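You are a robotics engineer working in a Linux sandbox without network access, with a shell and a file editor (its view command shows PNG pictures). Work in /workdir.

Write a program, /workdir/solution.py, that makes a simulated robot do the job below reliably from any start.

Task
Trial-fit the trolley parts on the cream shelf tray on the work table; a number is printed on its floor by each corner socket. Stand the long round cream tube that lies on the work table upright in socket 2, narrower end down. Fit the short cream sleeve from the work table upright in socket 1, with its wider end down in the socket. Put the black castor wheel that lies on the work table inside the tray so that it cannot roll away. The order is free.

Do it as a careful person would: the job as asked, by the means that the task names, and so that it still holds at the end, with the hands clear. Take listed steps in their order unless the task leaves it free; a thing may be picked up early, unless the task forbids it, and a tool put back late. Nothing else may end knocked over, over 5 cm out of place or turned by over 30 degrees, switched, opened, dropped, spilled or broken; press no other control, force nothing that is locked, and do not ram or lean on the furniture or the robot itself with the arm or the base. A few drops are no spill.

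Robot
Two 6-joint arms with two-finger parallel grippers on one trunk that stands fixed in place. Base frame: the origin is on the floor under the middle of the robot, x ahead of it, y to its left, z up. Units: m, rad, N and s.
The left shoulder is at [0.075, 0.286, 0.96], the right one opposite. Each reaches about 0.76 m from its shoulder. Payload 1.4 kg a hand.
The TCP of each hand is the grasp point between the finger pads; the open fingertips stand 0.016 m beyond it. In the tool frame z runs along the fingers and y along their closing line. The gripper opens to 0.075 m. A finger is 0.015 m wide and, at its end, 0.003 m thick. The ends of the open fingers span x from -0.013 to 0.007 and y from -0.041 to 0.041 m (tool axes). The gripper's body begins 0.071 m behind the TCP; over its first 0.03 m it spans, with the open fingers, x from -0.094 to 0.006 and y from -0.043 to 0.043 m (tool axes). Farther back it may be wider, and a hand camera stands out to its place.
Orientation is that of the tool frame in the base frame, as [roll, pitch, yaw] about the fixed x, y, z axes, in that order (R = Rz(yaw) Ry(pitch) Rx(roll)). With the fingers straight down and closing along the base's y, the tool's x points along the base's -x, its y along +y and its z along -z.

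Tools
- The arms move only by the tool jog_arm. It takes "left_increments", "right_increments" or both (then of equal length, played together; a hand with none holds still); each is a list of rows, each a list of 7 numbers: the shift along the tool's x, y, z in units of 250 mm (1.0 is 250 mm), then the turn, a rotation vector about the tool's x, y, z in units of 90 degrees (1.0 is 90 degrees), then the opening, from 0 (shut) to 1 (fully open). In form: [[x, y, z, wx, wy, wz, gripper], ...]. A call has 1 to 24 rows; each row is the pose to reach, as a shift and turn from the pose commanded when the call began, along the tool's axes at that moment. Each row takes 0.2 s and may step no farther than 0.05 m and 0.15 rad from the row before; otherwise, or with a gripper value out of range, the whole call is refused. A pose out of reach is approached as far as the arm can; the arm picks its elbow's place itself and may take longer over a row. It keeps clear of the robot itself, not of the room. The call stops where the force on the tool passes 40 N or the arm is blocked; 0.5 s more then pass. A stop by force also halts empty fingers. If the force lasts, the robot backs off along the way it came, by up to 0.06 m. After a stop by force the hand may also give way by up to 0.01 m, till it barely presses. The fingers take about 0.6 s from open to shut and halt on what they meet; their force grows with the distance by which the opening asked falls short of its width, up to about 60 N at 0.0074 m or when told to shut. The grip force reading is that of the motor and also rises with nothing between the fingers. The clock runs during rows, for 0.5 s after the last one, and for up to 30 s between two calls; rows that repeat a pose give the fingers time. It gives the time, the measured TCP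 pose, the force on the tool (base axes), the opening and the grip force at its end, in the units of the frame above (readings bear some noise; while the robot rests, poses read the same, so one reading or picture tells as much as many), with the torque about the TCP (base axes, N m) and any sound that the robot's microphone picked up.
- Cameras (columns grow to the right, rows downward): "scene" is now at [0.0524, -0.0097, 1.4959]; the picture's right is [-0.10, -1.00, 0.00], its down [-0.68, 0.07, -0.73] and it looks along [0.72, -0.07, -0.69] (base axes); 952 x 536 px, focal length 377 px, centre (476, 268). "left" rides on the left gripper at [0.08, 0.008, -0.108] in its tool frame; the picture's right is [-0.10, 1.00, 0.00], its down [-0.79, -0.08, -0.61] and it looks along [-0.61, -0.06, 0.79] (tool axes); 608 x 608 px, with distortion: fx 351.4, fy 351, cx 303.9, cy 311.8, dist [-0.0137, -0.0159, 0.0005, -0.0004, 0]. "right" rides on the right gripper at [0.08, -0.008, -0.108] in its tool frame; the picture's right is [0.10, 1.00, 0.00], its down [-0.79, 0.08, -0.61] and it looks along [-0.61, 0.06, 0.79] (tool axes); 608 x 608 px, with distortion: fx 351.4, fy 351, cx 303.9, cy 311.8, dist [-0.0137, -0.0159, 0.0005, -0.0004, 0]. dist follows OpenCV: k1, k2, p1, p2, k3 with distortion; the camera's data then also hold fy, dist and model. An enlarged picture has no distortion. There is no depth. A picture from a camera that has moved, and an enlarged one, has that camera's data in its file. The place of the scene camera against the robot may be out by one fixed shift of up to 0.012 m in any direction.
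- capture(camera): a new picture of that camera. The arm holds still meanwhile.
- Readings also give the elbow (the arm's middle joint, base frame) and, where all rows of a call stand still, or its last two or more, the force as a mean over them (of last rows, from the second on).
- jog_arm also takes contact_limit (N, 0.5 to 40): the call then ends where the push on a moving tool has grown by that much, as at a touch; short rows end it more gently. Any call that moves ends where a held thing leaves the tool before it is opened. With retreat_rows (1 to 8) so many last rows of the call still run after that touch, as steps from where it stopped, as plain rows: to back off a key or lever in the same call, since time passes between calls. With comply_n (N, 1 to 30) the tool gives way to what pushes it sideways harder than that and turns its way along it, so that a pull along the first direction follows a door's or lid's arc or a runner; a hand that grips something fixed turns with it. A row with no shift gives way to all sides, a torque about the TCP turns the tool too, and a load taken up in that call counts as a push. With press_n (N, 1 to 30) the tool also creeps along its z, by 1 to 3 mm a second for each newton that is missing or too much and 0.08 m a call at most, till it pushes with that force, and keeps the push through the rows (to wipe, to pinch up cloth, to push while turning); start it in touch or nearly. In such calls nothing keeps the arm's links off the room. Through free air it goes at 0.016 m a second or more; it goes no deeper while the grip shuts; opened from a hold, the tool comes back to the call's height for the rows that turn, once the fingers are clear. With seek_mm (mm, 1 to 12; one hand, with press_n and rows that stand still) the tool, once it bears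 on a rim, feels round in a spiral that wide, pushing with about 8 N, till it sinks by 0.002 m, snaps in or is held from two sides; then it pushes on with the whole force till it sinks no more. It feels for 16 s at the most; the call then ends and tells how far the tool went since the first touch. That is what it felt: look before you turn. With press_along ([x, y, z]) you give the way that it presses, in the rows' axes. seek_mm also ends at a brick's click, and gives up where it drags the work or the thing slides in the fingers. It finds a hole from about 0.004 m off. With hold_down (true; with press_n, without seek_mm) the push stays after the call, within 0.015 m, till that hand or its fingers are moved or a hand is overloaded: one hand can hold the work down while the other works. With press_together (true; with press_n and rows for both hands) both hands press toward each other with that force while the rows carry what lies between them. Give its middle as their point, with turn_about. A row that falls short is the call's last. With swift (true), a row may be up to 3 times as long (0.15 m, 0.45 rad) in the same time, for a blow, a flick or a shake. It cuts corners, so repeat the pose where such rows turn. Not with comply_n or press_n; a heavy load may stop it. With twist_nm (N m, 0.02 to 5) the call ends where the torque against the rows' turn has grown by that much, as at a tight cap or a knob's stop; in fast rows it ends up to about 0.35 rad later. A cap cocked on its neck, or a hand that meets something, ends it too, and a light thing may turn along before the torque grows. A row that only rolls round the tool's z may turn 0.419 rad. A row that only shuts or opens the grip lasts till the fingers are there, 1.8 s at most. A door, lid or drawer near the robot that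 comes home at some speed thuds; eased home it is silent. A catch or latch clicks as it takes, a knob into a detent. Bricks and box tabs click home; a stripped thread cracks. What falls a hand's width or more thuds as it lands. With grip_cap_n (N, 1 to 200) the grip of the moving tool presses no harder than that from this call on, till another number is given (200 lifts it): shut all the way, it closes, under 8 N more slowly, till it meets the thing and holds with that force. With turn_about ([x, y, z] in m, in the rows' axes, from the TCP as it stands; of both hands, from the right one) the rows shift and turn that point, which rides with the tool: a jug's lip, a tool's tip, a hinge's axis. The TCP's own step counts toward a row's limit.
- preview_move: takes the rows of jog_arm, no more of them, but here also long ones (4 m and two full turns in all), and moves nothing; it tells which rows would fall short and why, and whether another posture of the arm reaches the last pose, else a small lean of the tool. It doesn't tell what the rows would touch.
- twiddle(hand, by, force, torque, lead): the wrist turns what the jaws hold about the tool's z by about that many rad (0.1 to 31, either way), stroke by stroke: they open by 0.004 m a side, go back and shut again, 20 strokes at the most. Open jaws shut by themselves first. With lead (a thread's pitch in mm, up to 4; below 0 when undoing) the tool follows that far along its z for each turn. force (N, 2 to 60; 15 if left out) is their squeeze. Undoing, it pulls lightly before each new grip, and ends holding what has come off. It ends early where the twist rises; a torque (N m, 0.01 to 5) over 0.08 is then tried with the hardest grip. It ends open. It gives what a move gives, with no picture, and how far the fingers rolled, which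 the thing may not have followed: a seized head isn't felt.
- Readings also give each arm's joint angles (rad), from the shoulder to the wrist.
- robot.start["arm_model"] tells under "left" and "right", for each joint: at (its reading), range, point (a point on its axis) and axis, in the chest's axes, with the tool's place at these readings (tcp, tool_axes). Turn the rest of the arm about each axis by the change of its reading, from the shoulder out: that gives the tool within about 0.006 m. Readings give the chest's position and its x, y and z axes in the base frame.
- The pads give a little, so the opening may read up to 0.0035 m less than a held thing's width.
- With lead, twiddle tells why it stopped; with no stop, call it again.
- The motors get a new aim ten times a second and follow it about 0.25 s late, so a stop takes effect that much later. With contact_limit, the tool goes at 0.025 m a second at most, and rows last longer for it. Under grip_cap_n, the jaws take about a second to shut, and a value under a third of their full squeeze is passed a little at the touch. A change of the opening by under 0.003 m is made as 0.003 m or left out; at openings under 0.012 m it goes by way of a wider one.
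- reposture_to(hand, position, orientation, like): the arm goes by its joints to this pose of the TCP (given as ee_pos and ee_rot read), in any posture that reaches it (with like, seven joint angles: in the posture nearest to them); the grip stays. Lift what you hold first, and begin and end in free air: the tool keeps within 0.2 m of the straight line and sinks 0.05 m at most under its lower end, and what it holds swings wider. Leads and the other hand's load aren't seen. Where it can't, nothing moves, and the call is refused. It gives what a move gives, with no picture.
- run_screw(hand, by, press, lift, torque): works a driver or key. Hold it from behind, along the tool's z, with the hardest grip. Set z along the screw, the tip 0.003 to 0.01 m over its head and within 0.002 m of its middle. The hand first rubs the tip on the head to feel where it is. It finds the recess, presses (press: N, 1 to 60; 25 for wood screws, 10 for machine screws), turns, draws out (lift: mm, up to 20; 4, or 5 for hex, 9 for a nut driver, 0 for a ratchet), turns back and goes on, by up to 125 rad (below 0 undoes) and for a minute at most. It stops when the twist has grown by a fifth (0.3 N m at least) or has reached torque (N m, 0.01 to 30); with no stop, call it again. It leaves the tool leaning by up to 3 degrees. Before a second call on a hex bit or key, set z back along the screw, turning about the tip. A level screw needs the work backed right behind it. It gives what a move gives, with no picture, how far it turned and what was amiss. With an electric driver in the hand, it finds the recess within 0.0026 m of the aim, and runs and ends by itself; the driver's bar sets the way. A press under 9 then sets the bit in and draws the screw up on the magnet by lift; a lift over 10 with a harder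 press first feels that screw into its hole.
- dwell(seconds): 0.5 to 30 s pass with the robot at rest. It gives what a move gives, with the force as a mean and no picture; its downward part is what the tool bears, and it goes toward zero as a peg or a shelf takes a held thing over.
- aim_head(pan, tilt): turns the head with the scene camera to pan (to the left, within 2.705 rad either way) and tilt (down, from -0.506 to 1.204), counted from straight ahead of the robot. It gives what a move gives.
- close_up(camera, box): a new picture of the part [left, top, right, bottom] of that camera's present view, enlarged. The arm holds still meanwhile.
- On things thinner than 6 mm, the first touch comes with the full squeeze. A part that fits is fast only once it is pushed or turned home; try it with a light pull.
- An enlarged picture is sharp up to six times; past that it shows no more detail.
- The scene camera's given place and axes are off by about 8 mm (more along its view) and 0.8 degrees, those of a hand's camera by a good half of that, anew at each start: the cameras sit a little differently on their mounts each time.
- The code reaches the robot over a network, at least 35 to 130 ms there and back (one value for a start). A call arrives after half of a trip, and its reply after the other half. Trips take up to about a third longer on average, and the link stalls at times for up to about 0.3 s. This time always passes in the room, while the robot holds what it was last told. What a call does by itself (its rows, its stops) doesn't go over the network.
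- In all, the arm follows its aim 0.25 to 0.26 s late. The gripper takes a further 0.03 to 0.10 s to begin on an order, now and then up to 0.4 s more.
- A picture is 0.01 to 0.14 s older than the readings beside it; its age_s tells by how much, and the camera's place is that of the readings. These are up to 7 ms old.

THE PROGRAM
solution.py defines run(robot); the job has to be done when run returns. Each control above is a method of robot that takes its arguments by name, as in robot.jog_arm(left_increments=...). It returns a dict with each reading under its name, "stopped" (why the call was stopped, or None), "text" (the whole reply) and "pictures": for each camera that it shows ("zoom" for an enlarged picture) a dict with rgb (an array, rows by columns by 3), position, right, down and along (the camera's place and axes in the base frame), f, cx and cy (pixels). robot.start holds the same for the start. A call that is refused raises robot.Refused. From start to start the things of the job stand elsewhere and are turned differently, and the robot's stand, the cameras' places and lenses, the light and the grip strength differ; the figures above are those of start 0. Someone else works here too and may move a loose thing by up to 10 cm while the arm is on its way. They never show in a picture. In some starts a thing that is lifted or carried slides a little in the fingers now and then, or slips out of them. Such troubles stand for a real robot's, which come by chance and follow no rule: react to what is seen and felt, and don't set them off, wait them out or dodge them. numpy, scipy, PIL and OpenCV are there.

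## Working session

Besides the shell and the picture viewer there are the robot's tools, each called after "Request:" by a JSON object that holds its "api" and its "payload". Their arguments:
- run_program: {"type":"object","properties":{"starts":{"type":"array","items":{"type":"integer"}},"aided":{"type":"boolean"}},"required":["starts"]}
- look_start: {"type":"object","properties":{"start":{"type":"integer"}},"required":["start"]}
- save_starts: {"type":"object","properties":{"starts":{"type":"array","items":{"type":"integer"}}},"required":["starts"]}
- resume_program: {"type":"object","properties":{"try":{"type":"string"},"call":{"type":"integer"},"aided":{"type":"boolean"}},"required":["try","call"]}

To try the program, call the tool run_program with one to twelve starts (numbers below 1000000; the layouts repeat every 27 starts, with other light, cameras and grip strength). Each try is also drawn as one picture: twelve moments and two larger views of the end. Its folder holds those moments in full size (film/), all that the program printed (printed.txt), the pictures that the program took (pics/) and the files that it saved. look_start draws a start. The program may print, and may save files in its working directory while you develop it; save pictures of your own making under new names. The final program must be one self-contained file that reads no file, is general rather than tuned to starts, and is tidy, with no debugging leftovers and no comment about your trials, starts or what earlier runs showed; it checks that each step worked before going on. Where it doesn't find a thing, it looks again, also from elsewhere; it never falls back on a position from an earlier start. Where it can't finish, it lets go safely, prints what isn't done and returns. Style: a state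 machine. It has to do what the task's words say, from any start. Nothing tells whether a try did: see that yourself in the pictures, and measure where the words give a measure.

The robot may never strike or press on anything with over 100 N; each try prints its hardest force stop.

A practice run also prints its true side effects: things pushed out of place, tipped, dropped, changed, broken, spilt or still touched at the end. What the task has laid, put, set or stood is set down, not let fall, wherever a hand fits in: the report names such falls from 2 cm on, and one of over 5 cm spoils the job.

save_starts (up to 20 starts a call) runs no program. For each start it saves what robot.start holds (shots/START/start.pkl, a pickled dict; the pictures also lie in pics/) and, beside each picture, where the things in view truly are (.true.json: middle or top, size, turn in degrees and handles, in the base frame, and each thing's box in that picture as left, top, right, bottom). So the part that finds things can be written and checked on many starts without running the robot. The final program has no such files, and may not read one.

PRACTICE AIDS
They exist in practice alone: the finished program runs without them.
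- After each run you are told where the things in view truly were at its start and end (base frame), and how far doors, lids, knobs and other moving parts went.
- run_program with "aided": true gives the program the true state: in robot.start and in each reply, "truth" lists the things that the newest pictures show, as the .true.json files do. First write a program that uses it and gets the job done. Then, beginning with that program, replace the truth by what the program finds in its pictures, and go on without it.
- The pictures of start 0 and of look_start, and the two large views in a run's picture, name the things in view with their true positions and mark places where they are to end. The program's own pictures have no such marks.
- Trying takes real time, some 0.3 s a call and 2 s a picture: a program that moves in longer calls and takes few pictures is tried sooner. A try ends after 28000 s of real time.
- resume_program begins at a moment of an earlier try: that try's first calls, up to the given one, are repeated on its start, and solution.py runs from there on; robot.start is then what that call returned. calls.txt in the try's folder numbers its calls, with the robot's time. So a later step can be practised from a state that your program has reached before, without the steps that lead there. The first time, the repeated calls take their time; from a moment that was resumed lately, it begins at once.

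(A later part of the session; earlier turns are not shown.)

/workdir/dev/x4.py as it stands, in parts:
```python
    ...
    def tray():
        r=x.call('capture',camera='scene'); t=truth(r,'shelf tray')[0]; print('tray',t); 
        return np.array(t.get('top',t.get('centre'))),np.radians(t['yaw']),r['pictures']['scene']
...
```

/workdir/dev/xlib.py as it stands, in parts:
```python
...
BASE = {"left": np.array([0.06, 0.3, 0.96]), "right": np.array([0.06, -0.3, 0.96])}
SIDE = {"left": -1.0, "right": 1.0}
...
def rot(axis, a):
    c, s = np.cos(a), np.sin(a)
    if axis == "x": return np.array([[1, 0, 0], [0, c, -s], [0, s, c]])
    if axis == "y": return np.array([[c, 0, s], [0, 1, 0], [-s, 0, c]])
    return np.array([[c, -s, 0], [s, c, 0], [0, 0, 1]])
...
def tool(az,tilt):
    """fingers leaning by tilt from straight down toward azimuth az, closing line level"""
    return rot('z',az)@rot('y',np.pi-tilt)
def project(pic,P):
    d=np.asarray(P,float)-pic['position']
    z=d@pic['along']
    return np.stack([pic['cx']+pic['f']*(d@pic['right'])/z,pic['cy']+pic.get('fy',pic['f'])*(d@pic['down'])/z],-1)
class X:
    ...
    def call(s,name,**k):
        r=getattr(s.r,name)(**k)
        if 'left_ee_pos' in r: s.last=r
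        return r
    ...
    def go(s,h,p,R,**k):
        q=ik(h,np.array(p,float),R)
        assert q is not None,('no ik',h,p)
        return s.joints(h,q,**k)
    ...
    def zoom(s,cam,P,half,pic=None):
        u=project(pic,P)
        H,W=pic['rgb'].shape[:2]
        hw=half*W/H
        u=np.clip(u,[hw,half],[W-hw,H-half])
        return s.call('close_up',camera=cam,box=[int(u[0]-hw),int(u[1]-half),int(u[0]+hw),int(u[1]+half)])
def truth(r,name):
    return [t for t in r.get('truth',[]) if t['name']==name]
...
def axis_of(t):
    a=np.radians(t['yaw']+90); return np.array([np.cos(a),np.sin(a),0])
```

View /tmp/m1.png

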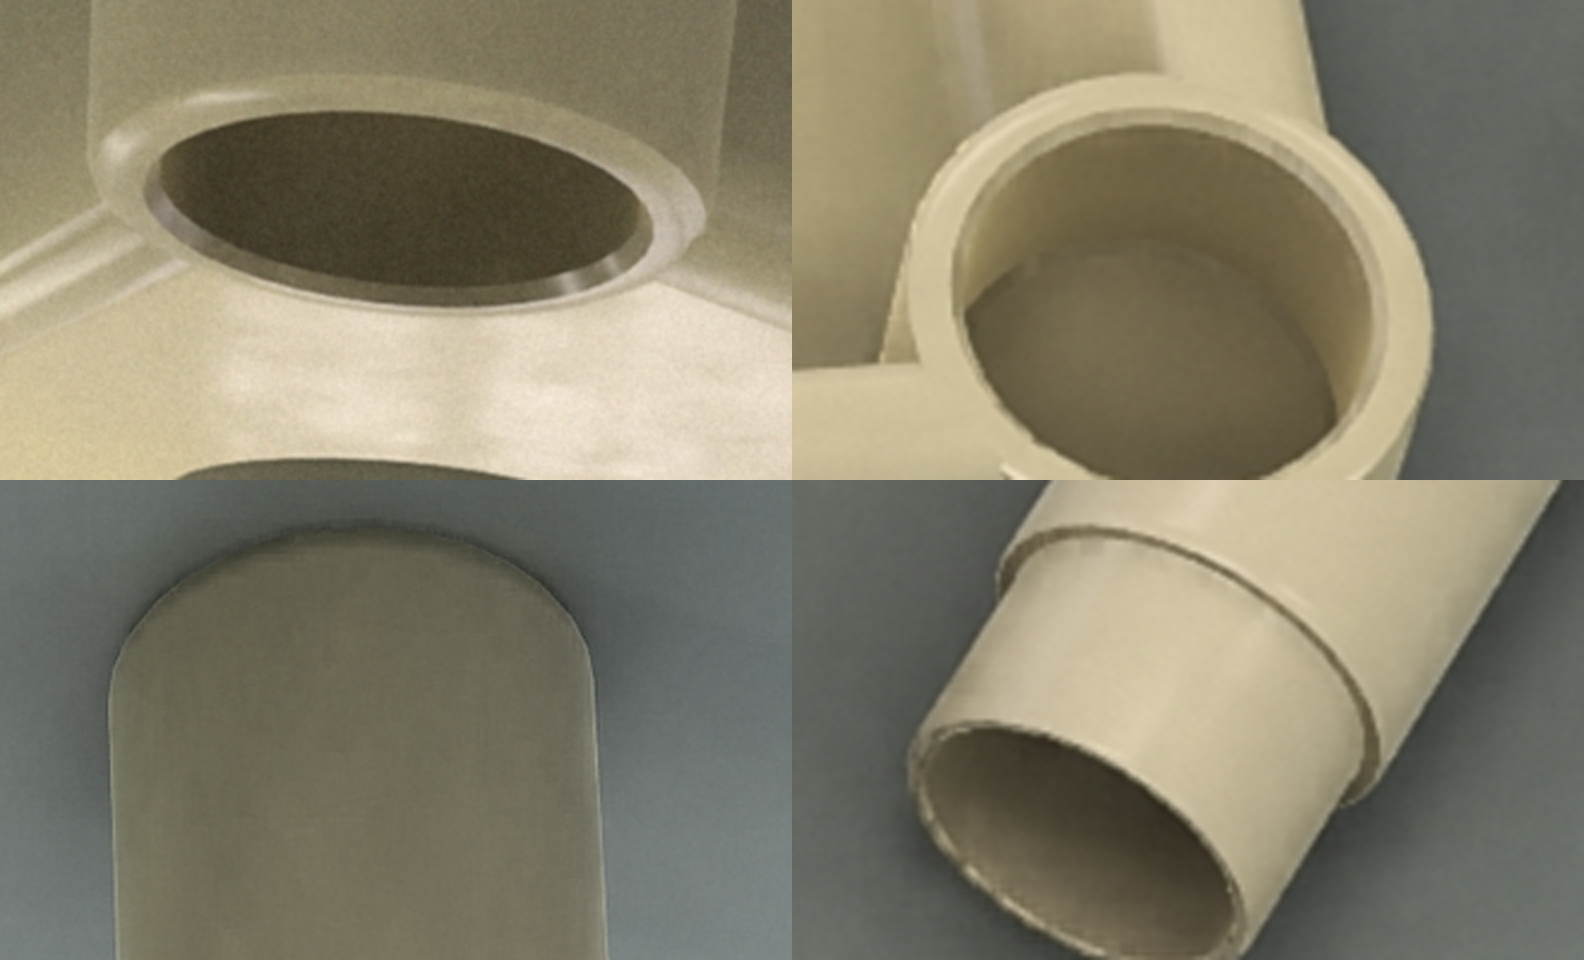

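View /tmp/m2.png

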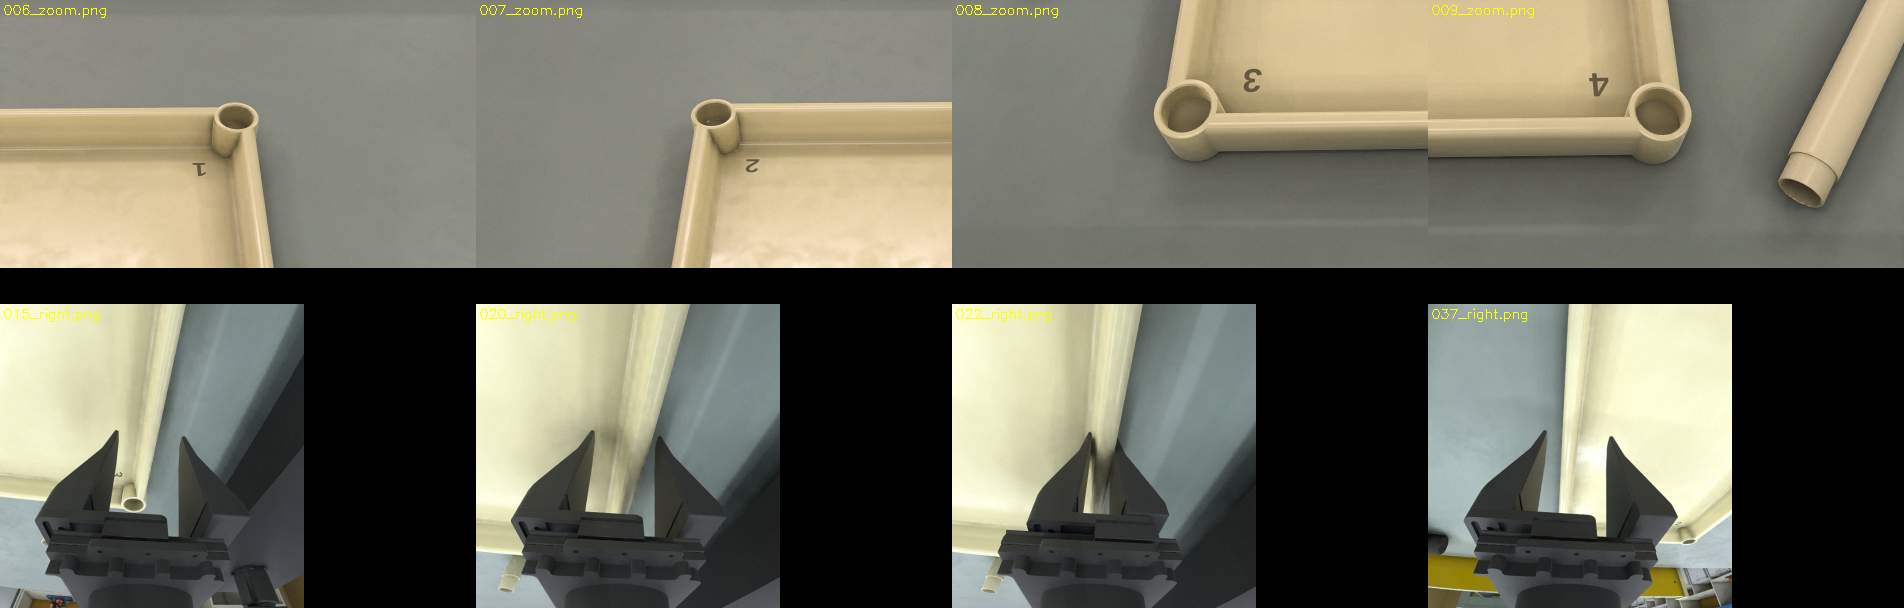

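```bash
cd /workdir/dev
mkdir -p src && cat > src/20_vision.py <<'E'
# ---------------------------------------------------------------- pictures and edge fitting

class View:
    """One picture with the camera's geometry."""

    def __init__(self, picture):
        self.rgb = np.asarray(picture["rgb"])[..., :3].astype(np.float32)
        u, _, vt = np.linalg.svd(np.array([picture[k] for k in ("right", "down", "along")], float))
        self.axes = u @ vt
        self.eye = np.array(picture["position"], float)
        self.focal = np.array([picture["f"], picture.get("fy", picture["f"])], float)
        self.centre = np.array([picture["cx"], picture["cy"]], float) - PIXEL_CENTRE
        self.dist = np.array(picture.get("dist", np.zeros(5)), float)
        self.size = np.array(self.rgb.shape[1::-1])
        self.cache = {}

    def project(self, points):
        local = (np.asarray(points) - self.eye) @ self.axes.T
        flat = local[..., :2] / np.maximum(local[..., 2:], 1e-3)
        x, y = flat[..., 0], flat[..., 1]
        r2 = np.minimum(x * x + y * y, 2.0)
        k1, k2, p1, p2, k3 = self.dist
        gain = 1 + r2 * (k1 + r2 * (k2 + r2 * k3))
        bent = np.stack([x * gain + 2 * p1 * x * y + p2 * (r2 + 2 * x * x),
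                         y * gain + 2 * p2 * x * y + p1 * (r2 + 2 * y * y)], -1)
        return bent * self.focal + self.centre

    def ray(self, pixel):
        """Direction through a pixel, scaled to unit depth."""
        flat = (np.asarray(pixel, float) - self.centre) / self.focal
        r2 = np.sum(flat * flat, -1, keepdims=True)
        flat = flat / (1 + r2 * (self.dist[0] + r2 * self.dist[1]))
        return flat @ self.axes[:2] + self.axes[2]

    def on_level(self, pixel, height):
        ray = self.ray(pixel)
        return self.eye + ray * ((height - self.eye[2]) / np.minimum(ray[..., 2:], -1e-3))

    def depth(self, point):
        return (point - self.eye) @ self.axes[2]

    def pixels_per_metre(self, point):
        return self.focal[0] / max(self.depth(point), 0.03)

    def holds(self, pixels, border=3):
        return np.all((pixels >= border) & (pixels < self.size - border), -1)

    def tones(self, blur):
        """Brightness and two colour differences, smoothed."""
        key = ("tones", round(blur, 1))
        if key not in self.cache:
            mix = np.array([[0.33, 0.5, 0.17], [0.8, 0.0, -0.8], [0.6, -0.6, 0.0]], np.float32)
            self.cache[key] = cv2.GaussianBlur(self.rgb @ mix.T, (0, 0), key[1])
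        return self.cache[key]

    def edge_maps(self, step):
        """For 16 directions, how clearly an edge runs across them, on a grid of `step` pixels."""
        key = ("edges", step)
        if key not in self.cache:
            tones = self.tones(0.6 * step + 0.3)[::step, ::step]
            level = tones[..., :1] + 25
            gx = cv2.Sobel(tones, cv2.CV_32F, 1, 0, scale=0.125) / level
            gy = cv2.Sobel(tones, cv2.CV_32F, 0, 1, scale=0.125) / level
            whole = np.sqrt((gx * gx + gy * gy).sum(-1)) + 0.015
            plain, rising = [], []
            for angle in np.arange(16) * np.pi / 8:
                across = gx * np.float32(np.cos(angle)) + gy * np.float32(np.sin(angle))
                size = np.sqrt((across * across).sum(-1))
                ahead, behind = (cv2.warpAffine(size, np.array([[1, 0, s * np.cos(angle)], [0, 1, s * np.sin(angle)]]),
                                                size.shape[::-1], borderMode=cv2.BORDER_REPLICATE) for s in (-2.5, 2.5))
                clear = np.maximum(size - 0.8 * np.minimum(ahead, behind), 0) / whole * (size / whole)
                plain.append(clear)
                rising.append(clear * (across[..., 0] > 0))
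            self.cache[key] = plain, rising
        return self.cache[key]


def sample(image, pixels):
    pixels = pixels.astype(np.float32)
    return cv2.remap(image, pixels[..., 0], pixels[..., 1], cv2.INTER_LINEAR, borderMode=cv2.BORDER_REPLICATE)


def visible_edges(view, body, blockers=()):
    """Edge points of a body that the camera can see: place, pixel, normal, polarity and group."""
    eye = body.local(view.eye)
    points, tangents, polarity, group = body.shape.edges(eye)
    points, tangents = body.world(points), tangents @ body.rotation.T
    pixels = view.project(points)
    along = view.project(points + 1e-4 * tangents) - pixels
    length = np.linalg.norm(along, axis=1)
    keep = view.holds(pixels) & (length > 0.15e-4 * view.pixels_per_metre(body.origin))
    rays = points[:, None] + unit(view.eye - points)[:, None] * RAY_STEPS[:, None]
    keep &= body.distance(rays).min(1) > -2e-4
    for other in blockers:
        keep &= other.distance(rays).min(1) > 1e-3
    normals = np.stack([-along[:, 1], along[:, 0]], 1) / np.maximum(length, 1e-9)[:, None]
    return points[keep], pixels[keep], normals[keep], polarity[keep], group[keep]


def match(view, guesses, reach, blockers=(), grain=0.0015):
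    """Slide the outline of each guess over the picture by up to `reach` metres; best first."""
    scale = view.pixels_per_metre(guesses[0].origin)
    step = max(1, round(scale * grain))
    n = int(np.ceil(reach * scale / step))
    maps = [[cv2.copyMakeBorder(m, n, n + 1, n, n + 1, cv2.BORDER_CONSTANT, value=0.15) for m in kind]
            for kind in view.edge_maps(step)]
    offsets = np.arange(-n, n + 1) / n
    pull = 0.04 * (offsets[:, None] ** 2 + offsets ** 2).astype(np.float32)
    found = []
    for guess in guesses:
        points, pixels, normals, polarity, group = visible_edges(view, guess, blockers)
        if len(points) < 12:
            continue
        turn = np.arctan2(normals[:, 1], normals[:, 0]) + np.pi * (polarity < 0)
        bins = np.round(turn * 8 / np.pi).astype(int) % 16
        weights = 1 / np.sqrt(np.bincount(group)[group] + 4.0)
        total = np.zeros_like(pull)
        for (u, v), b, signed, w in zip(np.round(pixels / step).astype(int), bins, polarity != 0, weights):
            cv2.scaleAdd(maps[int(signed)][b][v:v + 2 * n + 1, u:u + 2 * n + 1], w, total, total)
        total = total / weights.sum() - pull
        v, u = np.unravel_index(total.argmax(), total.shape)
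        middle = points.mean(0)
        pixel = view.project(middle)
        shift = view.ray(pixel + step * np.array([u - n, v - n])) - view.ray(pixel)
        found.append((float(total[v, u]), guess.moved(shift * view.depth(middle))))
    return [body for _, body in sorted(found, key=lambda item: -item[0])]


def find_edges(view, pixels, normals, polarity, window):
    """Offset along each normal to the likeliest edge within `window` pixels, and its contrast."""
    blur = float(np.clip(window / 5, 0.7, 3.0))
    offsets = np.linspace(-1.3 * window - 1, 1.3 * window + 1, 41)
    spacing = offsets[1] - offsets[0]
    line = pixels[:, None] + normals[:, None] * offsets[:, None]
    tangent = normals[:, None, ::-1] * [1, -1]
    profile = sum(sample(view.tones(blur), line + t * tangent) for t in (-2.4, -1.2, 0, 1.2, 2.4)) / 5
    slope = np.gradient(profile, spacing, axis=1)
    size = np.linalg.norm(slope, axis=2)
    size = np.where(polarity[:, None] * slope[..., 0] < 0, 0.2 * size, size)
    peak = (size[:, 1:-1] >= size[:, :-2]) & (size[:, 1:-1] > size[:, 2:])
    rating = peak * size[:, 1:-1] * np.exp(-(offsets[1:-1] / window) ** 2)
    rows, best = np.arange(len(pixels)), rating.argmax(1) + 1
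    before, at, after = (size[rows, best + d] for d in (-1, 0, 1))
    offset = offsets[best] + spacing * np.clip(0.5 * (before - after) / np.minimum(before - 2 * at + after, -1e-6), -1, 1)
    contrast = (rating.max(1) > 0) * (at - 0.7 * np.quantile(size, 0.25, axis=1))
    return offset, contrast * 2.5 * np.hypot(blur, 0.7) / (profile[rows, best, 0] + 25)


def fit(views, body, shift_sd, turn_sd, blockers=(), windows=(0.003, 0.002, 0.0012, 0.0008, 0.0005)):
    """Move a body until its edges lie on those in the pictures. Sets its `support` per edge group."""
    prior = 1 / np.concatenate([np.broadcast_to(shift_sd, 3), np.broadcast_to(turn_sd, 3)]) ** 2
    travelled = np.zeros(6)
    for window in windows:
        rows = []
        for view in views:
            points, pixels, normals, polarity, group = visible_edges(view, body, blockers)
            if len(points) == 0:
                continue
            wide = max(window * view.pixels_per_metre(points.mean(0)), 1.5)
            offset, contrast = find_edges(view, pixels, normals, polarity, wide)
            slide = np.stack([np.sum((view.project(points + 1e-5 * e) - pixels) * normals, 1) for e in np.eye(3)], 1) / 1e-5
            jacobian = np.hstack([slide, np.cross(points - body.origin, slide)])
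            rows.append((jacobian / wide, offset / wide, contrast, group))
        if not rows:
            break
        jacobian, offset, contrast, group = (np.concatenate(column) for column in zip(*rows))
        trust = contrast ** 2 / (contrast ** 2 + 0.05 ** 2)
        change = np.zeros(6)
        for width in (1.0, 0.6, 0.35, 0.25):
            miss = offset - jacobian @ change
            weight = trust / (1 + (miss / width) ** 2) / 0.7 ** 2
            change = np.linalg.solve(jacobian.T @ (jacobian * weight[:, None]) + np.diag(prior),
                                     jacobian.T @ (weight * offset) - prior * travelled)
        travelled += change
        body = body.moved(change[:3], turn_by(change[3:]))
        hit = np.clip(contrast / 0.04, 0, 1) ** 2 * np.exp(-((offset - jacobian @ change) / 0.5) ** 2)
        body.support = {int(g): float(hit[group == g].mean()) for g in np.unique(group) if (group == g).sum() >= 4}
    return body


def locate(view, guesses, reach, shift_sd, turn_sd, blockers=(), tries=4, grain=0.0015):
    """The best fit among the best matches, or None."""
    fits = [fit([view], body, shift_sd, turn_sd, blockers) for body in match(view, guesses, reach, blockers, grain)[:tries]]
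    return max(fits, key=lambda body: body.quality, default=None)


E
cat > src/00_head.py <<'E'
"""Trial-fit the trolley parts on the shelf tray."""
import itertools
from dataclasses import dataclass, field

import cv2
import numpy as np
from scipy.spatial.transform import Rotation

TABLE = 0.76
FLOOR = TABLE + 0.011
RIM = TABLE + 0.045
SOCKET_DEPTH = 0.02
PIXEL_CENTRE = 0.5
RAY_STEPS = np.geomspace(0.0006, 0.1, 22)
UP = np.array([0.0, 0.0, 1.0])


def unit(v):
    return v / np.maximum(np.linalg.norm(v, axis=-1, keepdims=True), 1e-12)


def turn_by(vector):
    return Rotation.from_rotvec(vector).as_matrix()


def turn_onto(a, b):
    """The smallest rotation that takes direction a to direction b."""
    axis = np.cross(a, b)
    if np.linalg.norm(axis) < 1e-9:
        axis = np.cross(a, [0.6, 0.8, 0.0]) * 1e-9
    return turn_by(unit(axis) * np.arctan2(np.linalg.norm(axis), a @ b))


E
cat > src/10_shapes.py <<'E'
# ---------------------------------------------------------------- shapes of the things

def slab_distance(a, b):
    """Signed distance to a region bounded in two ways, from the signed distances to each bound."""
    return np.hypot(np.maximum(a, 0), np.maximum(b, 0)) + np.minimum(np.maximum(a, b), 0)


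def ring_edges(radius, height, polarity, count=36):
    """Points on a circle; polarity 1 means darker inside, as seen from the side that z points to."""
    angle = (np.arange(count) + 0.5) * 2 * np.pi / count
    c, s, zero = np.cos(angle), np.sin(angle), np.zeros(count)
    return np.stack([radius * c, radius * s, zero + height], 1), np.stack([-s, c, zero], 1), zero + polarity


def line_edges(start, end, count, polarity=0):
    along = (np.arange(count)[:, None] + 0.5) / count
    way = np.subtract(end, start)
    return start + along * way, np.tile(unit(way), (count, 1)), np.full(count, polarity)


def side_edges(radius, low, high, eye):
    """The two outlines of a cylinder about z."""
    spread = np.arccos(min(radius / max(np.hypot(eye[0], eye[1]), 1e-6), 1.0))
    count = int(np.clip((high - low) / 0.0015, 6, 36))
    sides = [np.arctan2(eye[1], eye[0]) + s * spread for s in (-1, 1)]
    feet = [np.array([radius * np.cos(a), radius * np.sin(a), 0.0]) for a in sides]
    return [line_edges(foot + (low + 0.0012) * UP, foot + (high - 0.0012) * UP, count) for foot in feet]


def gather(pieces):
    groups = np.concatenate([np.full(len(piece[0]), i) for i, piece in enumerate(pieces)])
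    return (*(np.concatenate(column) for column in zip(*pieces)), groups)


@dataclass
class Round:
    """A stack of cylinders (radius, from, to) about z, with circles (radius, height, polarity) that show as edges."""
    barrels: list
    rings: list
    drawn_to: float = 1.0

    @property
    def length(self):
        return self.barrels[-1][2]

    @property
    def radius(self):
        return max(barrel[0] for barrel in self.barrels)

    def distance(self, p):
        r = np.hypot(p[..., 0], p[..., 1])
        outside = np.min([slab_distance(r - radius, np.abs(p[..., 2] - (low + high) / 2) - (high - low) / 2)
                          for radius, low, high in self.barrels], 0)
        return outside

    def edges(self, eye):
        pieces = [ring_edges(r, h, p * np.sign(eye[2] - h)) for r, h, p in self.rings if h <= self.drawn_to]
        for radius, low, high in self.barrels:
            if low < self.drawn_to:
                pieces += side_edges(radius, low, min(high, self.drawn_to), eye)
        return gather(pieces)


class Tray:
    """The tray about the middle of its rim, with socket 1 at -x, -y. `sockets` are those whose edges are used."""
    CORNERS = np.array([[-0.165, -0.25, 0], [0.165, -0.25, 0], [0.165, 0.25, 0], [-0.165, 0.25, 0]])
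    BORE, MOUTH, CHAMFER, BOSS = 0.017, 0.018, 0.001, 0.021
    WALL, WALL_TOP, WALL_OUT = 0.009, -0.002, 0.0

    def __init__(self, sockets=range(4), about=np.zeros(3)):
        self.sockets, self.about = list(sockets), about

    def distance(self, p):
        p = p + self.about
        x, y, z = np.abs(p[..., 0]) - self.CORNERS[2, 0], np.abs(p[..., 1]) - self.CORNERS[2, 1], p[..., 2]
        r, outline = np.hypot(x, y), slab_distance(x, y)
        wall = np.hypot(outline - self.WALL_OUT, np.maximum(z - self.WALL_TOP + self.WALL, 0)) - self.WALL
        solid = np.minimum(np.minimum(wall, slab_distance(r - self.BOSS, z)), slab_distance(outline, z - FLOOR + RIM))
        bore = np.maximum(r - self.BORE - np.maximum(z + self.CHAMFER, 0), -SOCKET_DEPTH - z)
        return np.maximum(solid, -bore)

    def edges(self, eye):
        pieces = []
        for index in self.sockets:
            place = self.CORNERS[index] - self.about
            own = [ring_edges(self.MOUTH, 0, 1, 48), ring_edges(self.BORE, -self.CHAMFER, 1, 48),
                   ring_edges(self.BOSS - 0.0003, -0.0004, 0), *side_edges(self.BOSS, -0.03, -0.001, eye - place)]
            pieces += [(points + place, *rest) for points, *rest in own]
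        return gather(pieces)


@dataclass
class Body:
    """A shape at a place."""
    shape: object
    origin: np.ndarray
    rotation: np.ndarray
    support: dict = field(default_factory=dict)

    @property
    def axis(self):
        return self.rotation[:, 2]

    @property
    def quality(self):
        return float(np.mean(list(self.support.values()))) if self.support else 0.0

    def local(self, points):
        return (points - self.origin) @ self.rotation

    def world(self, points):
        return points @ self.rotation.T + self.origin

    def distance(self, points):
        return self.shape.distance(self.local(points))

    def moved(self, shift, turn=np.eye(3)):
        return Body(self.shape, self.origin + shift, turn @ self.rotation)


POST = Round([(0.0155, 0, 0.03), (0.0175, 0.03, 0.34)], [(0.0155, 0, 0), (0.014, 0, 1), (0.0175, 0.03, 0)], 0.13)
SLEEVE = Round([(0.0155, 0, 0.036), (0.013, 0.036, 0.054)], [(0.0155, 0, 0), (0.0155, 0.036, 0), (0.013, 0.054, 0), (0.0118, 0.054, 1)])
CASTOR = Round([(0.025, -0.0235, 0.0235)], [(0.0235, -0.0235, -1), (0.017, -0.0235, 1), (0.0235, 0.0235, -1), (0.017, 0.0235, 1)])


E
cat > dbg.py <<'E'
import json,glob,cv2,numpy as np,pickle,sys,time
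exec(''.join(open(f).read() for f in sorted(glob.glob('/workdir/dev/src/*.py'))))
def loadpic(f):
    if not f.startswith('/'): f='/workdir/runs/'+f
    f=f.replace('.png','')
    d=json.load(open(f+'.json')); d['rgb']=cv2.imread(f+'.png')[...,::-1]; return d
def V(f): return View(loadpic(f))
def draw(view,bodies,blockers=(),scale=2,pad=15,size=None):
    allp=[visible_edges(view,b,blockers) for b in bodies if b is not None]
    P=np.vstack([a[1] for a in allp]+[np.zeros((0,2))])
    if len(P)==0: P=np.array([[0,0],view.size])
    lo=np.maximum(P.min(0)-pad,0).astype(int); hi=np.minimum(P.max(0)+pad,view.size).astype(int)
    if size: scale=size/max(hi-lo)
    im=cv2.resize(view.rgb[lo[1]:hi[1],lo[0]:hi[0],::-1].astype(np.uint8),None,fx=scale,fy=scale,interpolation=cv2.INTER_CUBIC)
    for a in allp:
        for p,n,s in zip(a[1],a[2],a[3]):
            q=(p-lo+0.5)*scale-0.5
            cv2.circle(im,tuple(int(v) for v in np.round(q*8)),8,(0,0,255) if s==0 else (255,0,0),-1,cv2.LINE_AA,3)
    return im
def sheet(ims,out,cols=4,labels=None):
    h=max(i.shape[0] for i in ims); w=max(i.shape[1] for i in ims); rows=(len(ims)+cols-1)//cols
    M=np.zeros((rows*h,cols*w,3),np.uint8)
    for k,i in enumerate(ims):
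        M[(k//cols)*h:(k//cols)*h+i.shape[0],(k%cols)*w:(k%cols)*w+i.shape[1]]=i
        if labels: cv2.putText(M,str(labels[k]),((k%cols)*w+3,(k//cols)*h+14),0,0.5,(0,255,255),1)
    cv2.imwrite(out,M)
def Rz(a): return turn_by([0,0,a])
def rnd(d): return {k:round(v,2) for k,v in d.items()}
np.set_printoptions(precision=4,suppress=True,linewidth=160)
E
cat > t1.py <<'E'
from dbg import *
ims=[]
vs=[V(f'006_start13/pics/00{i}_zoom') for i in (6,7,8,9)]
T=Body(Tray(),np.array([.555,.034,RIM]),Rz(np.radians(91)))
obs=[]
for i,v in enumerate(vs):
    c=Tray.CORNERS[i]; g=Body(Tray([i],c),T.world(c),T.rotation)
    t=time.time(); b=locate(v,[g],0.04,0.01,0.01); print(i,(b.origin-g.origin)*1000,rnd(b.support),time.time()-t)
    ims.append(draw(v,[b],size=450))
v=V('003_start1/pics/006_zoom'); b=locate(v,[Body(SLEEVE,np.array([.338,.423,.76]),np.eye(3))],0.04,0.01,0.01); print(b.origin,rnd(b.support)); ims.append(draw(v,[b],size=450))
v=V('003_start1/pics/017_zoom'); b=locate(v,[Body(SLEEVE,np.array([.338,.423,.76]),np.eye(3))],0.03,0.01,0.1); print(b.origin,rnd(b.support)); ims.append(draw(v,[b],size=450))
a=np.array([np.cos(np.radians(-34)),np.sin(np.radians(-34)),0])
v=V('003_start1/pics/007_zoom'); b=locate(v,[Body(POST,np.array([.552,-.271,.7775])-.17*a,turn_onto(UP,a))],0.03,0.01,0.02); print(b.origin,rnd(b.support)); ims.append(draw(v,[b],size=450))
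b=locate(v,[Body(CASTOR,np.array([.368,-.305,.789]),turn_onto(UP,unit(np.array([.42,.27,.87]))))],0.03,0.01,0.05); print(b.origin,rnd(b.support)); ims.append(draw(v,[b],size=450))
sheet(ims,'/tmp/m1.png')
E
python3 t1.py
```

```text
0 [ 26.2118  -0.4384 -14.4505] {0: 0.58, 1: 0.55, 2: 0.55, 4: 0.9} 0.12996578216552734
1 [ 25.7804   4.8282 -11.7765] {0: 0.51, 1: 0.51, 2: 0.54, 3: 0.65} 0.11927151679992676
2 [15.2614  3.8293 -1.7918] {0: 0.12, 1: 0.75, 2: 0.31, 3: 0.97, 4: 0.96} 0.08201193809509277
3 [14.415   4.2405 -4.4849] {0: 0.19, 1: 0.76, 2: 0.28, 4: 0.94} 0.09435868263244629
[0.3372 0.4238 0.7743] {0: 0.43, 1: 0.41, 2: 0.72, 3: 0.83, 4: 0.91, 5: 0.92, 6: 0.49, 7: 0.63}
[0.3468 0.4328 0.758 ] {0: 0.72, 1: 0.22, 2: 0.47, 3: 0.93, 4: 0.74, 5: 0.95, 6: 0.81, 7: 0.6}
[ 0.4063 -0.173   0.7824] {0: 0.5, 1: 0.76, 2: 0.25, 3: 0.69, 4: 0.74, 5: 0.98, 6: 0.99}
[ 0.37   -0.3104  0.7674] {2: 0.23, 3: 0.33, 4: 0.59, 5: 0.4}
```

View /tmp/m1.png

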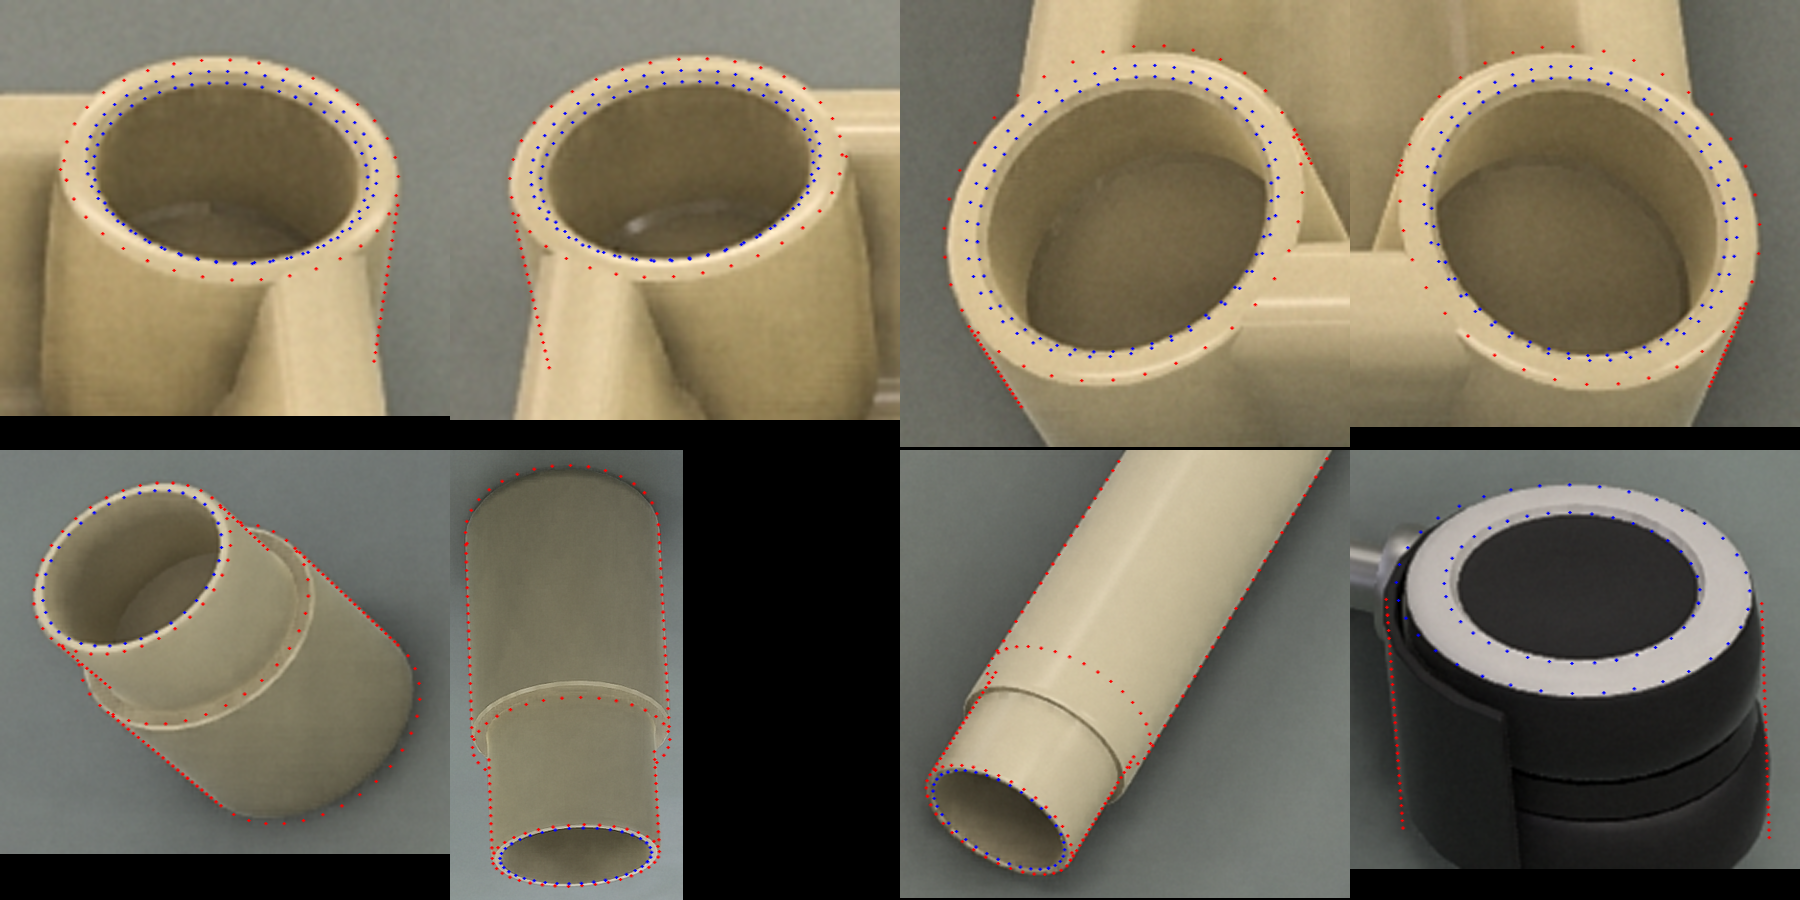

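```bash
cd /workdir/dev && cat > x5.py <<'E'
import json
def run(robot):
    x=X(robot)
    for h in BASE:
        az=-SIDE[h]*1.8
        x.line(h,x.cmd[h][0]*[1,1,0]+[0,0,1.02])
        x.go(h,BASE[h]+rot('z',az)@[0.24,0,0.06],tool(az,0.1))
    x.call('aim_head',pan=0.0,tilt=1.0)
    r=x.call('capture',camera='scene'); pic=r['pictures']['scene']
    json.dump(r['truth'],open('truth.json','w'))
    t=truth(r,'shelf tray')[0]; c=np.array(t.get('top',t.get('centre'))); Rt=rot('z',np.radians(t['yaw']))
    for v in [(-.165,-.25),(.165,-.25),(.165,.25),(-.165,.25)]:
        P=c+Rt@[*v,0]; P[2]=0.79; x.zoom('scene',P,45,pic)
    t=truth(r,'trolley post')[0]
    for P in [truth(r,'short sleeve')[0]['centre'],t['centre']-0.14*axis_of(t),t['centre']+0.14*axis_of(t),truth(r,'castor wheel')[0]['pivot']]:
        x.zoom('scene',P,45,pic)
E
cat xlib.py x5.py > ../solution.py
```

```text
(no output)
```

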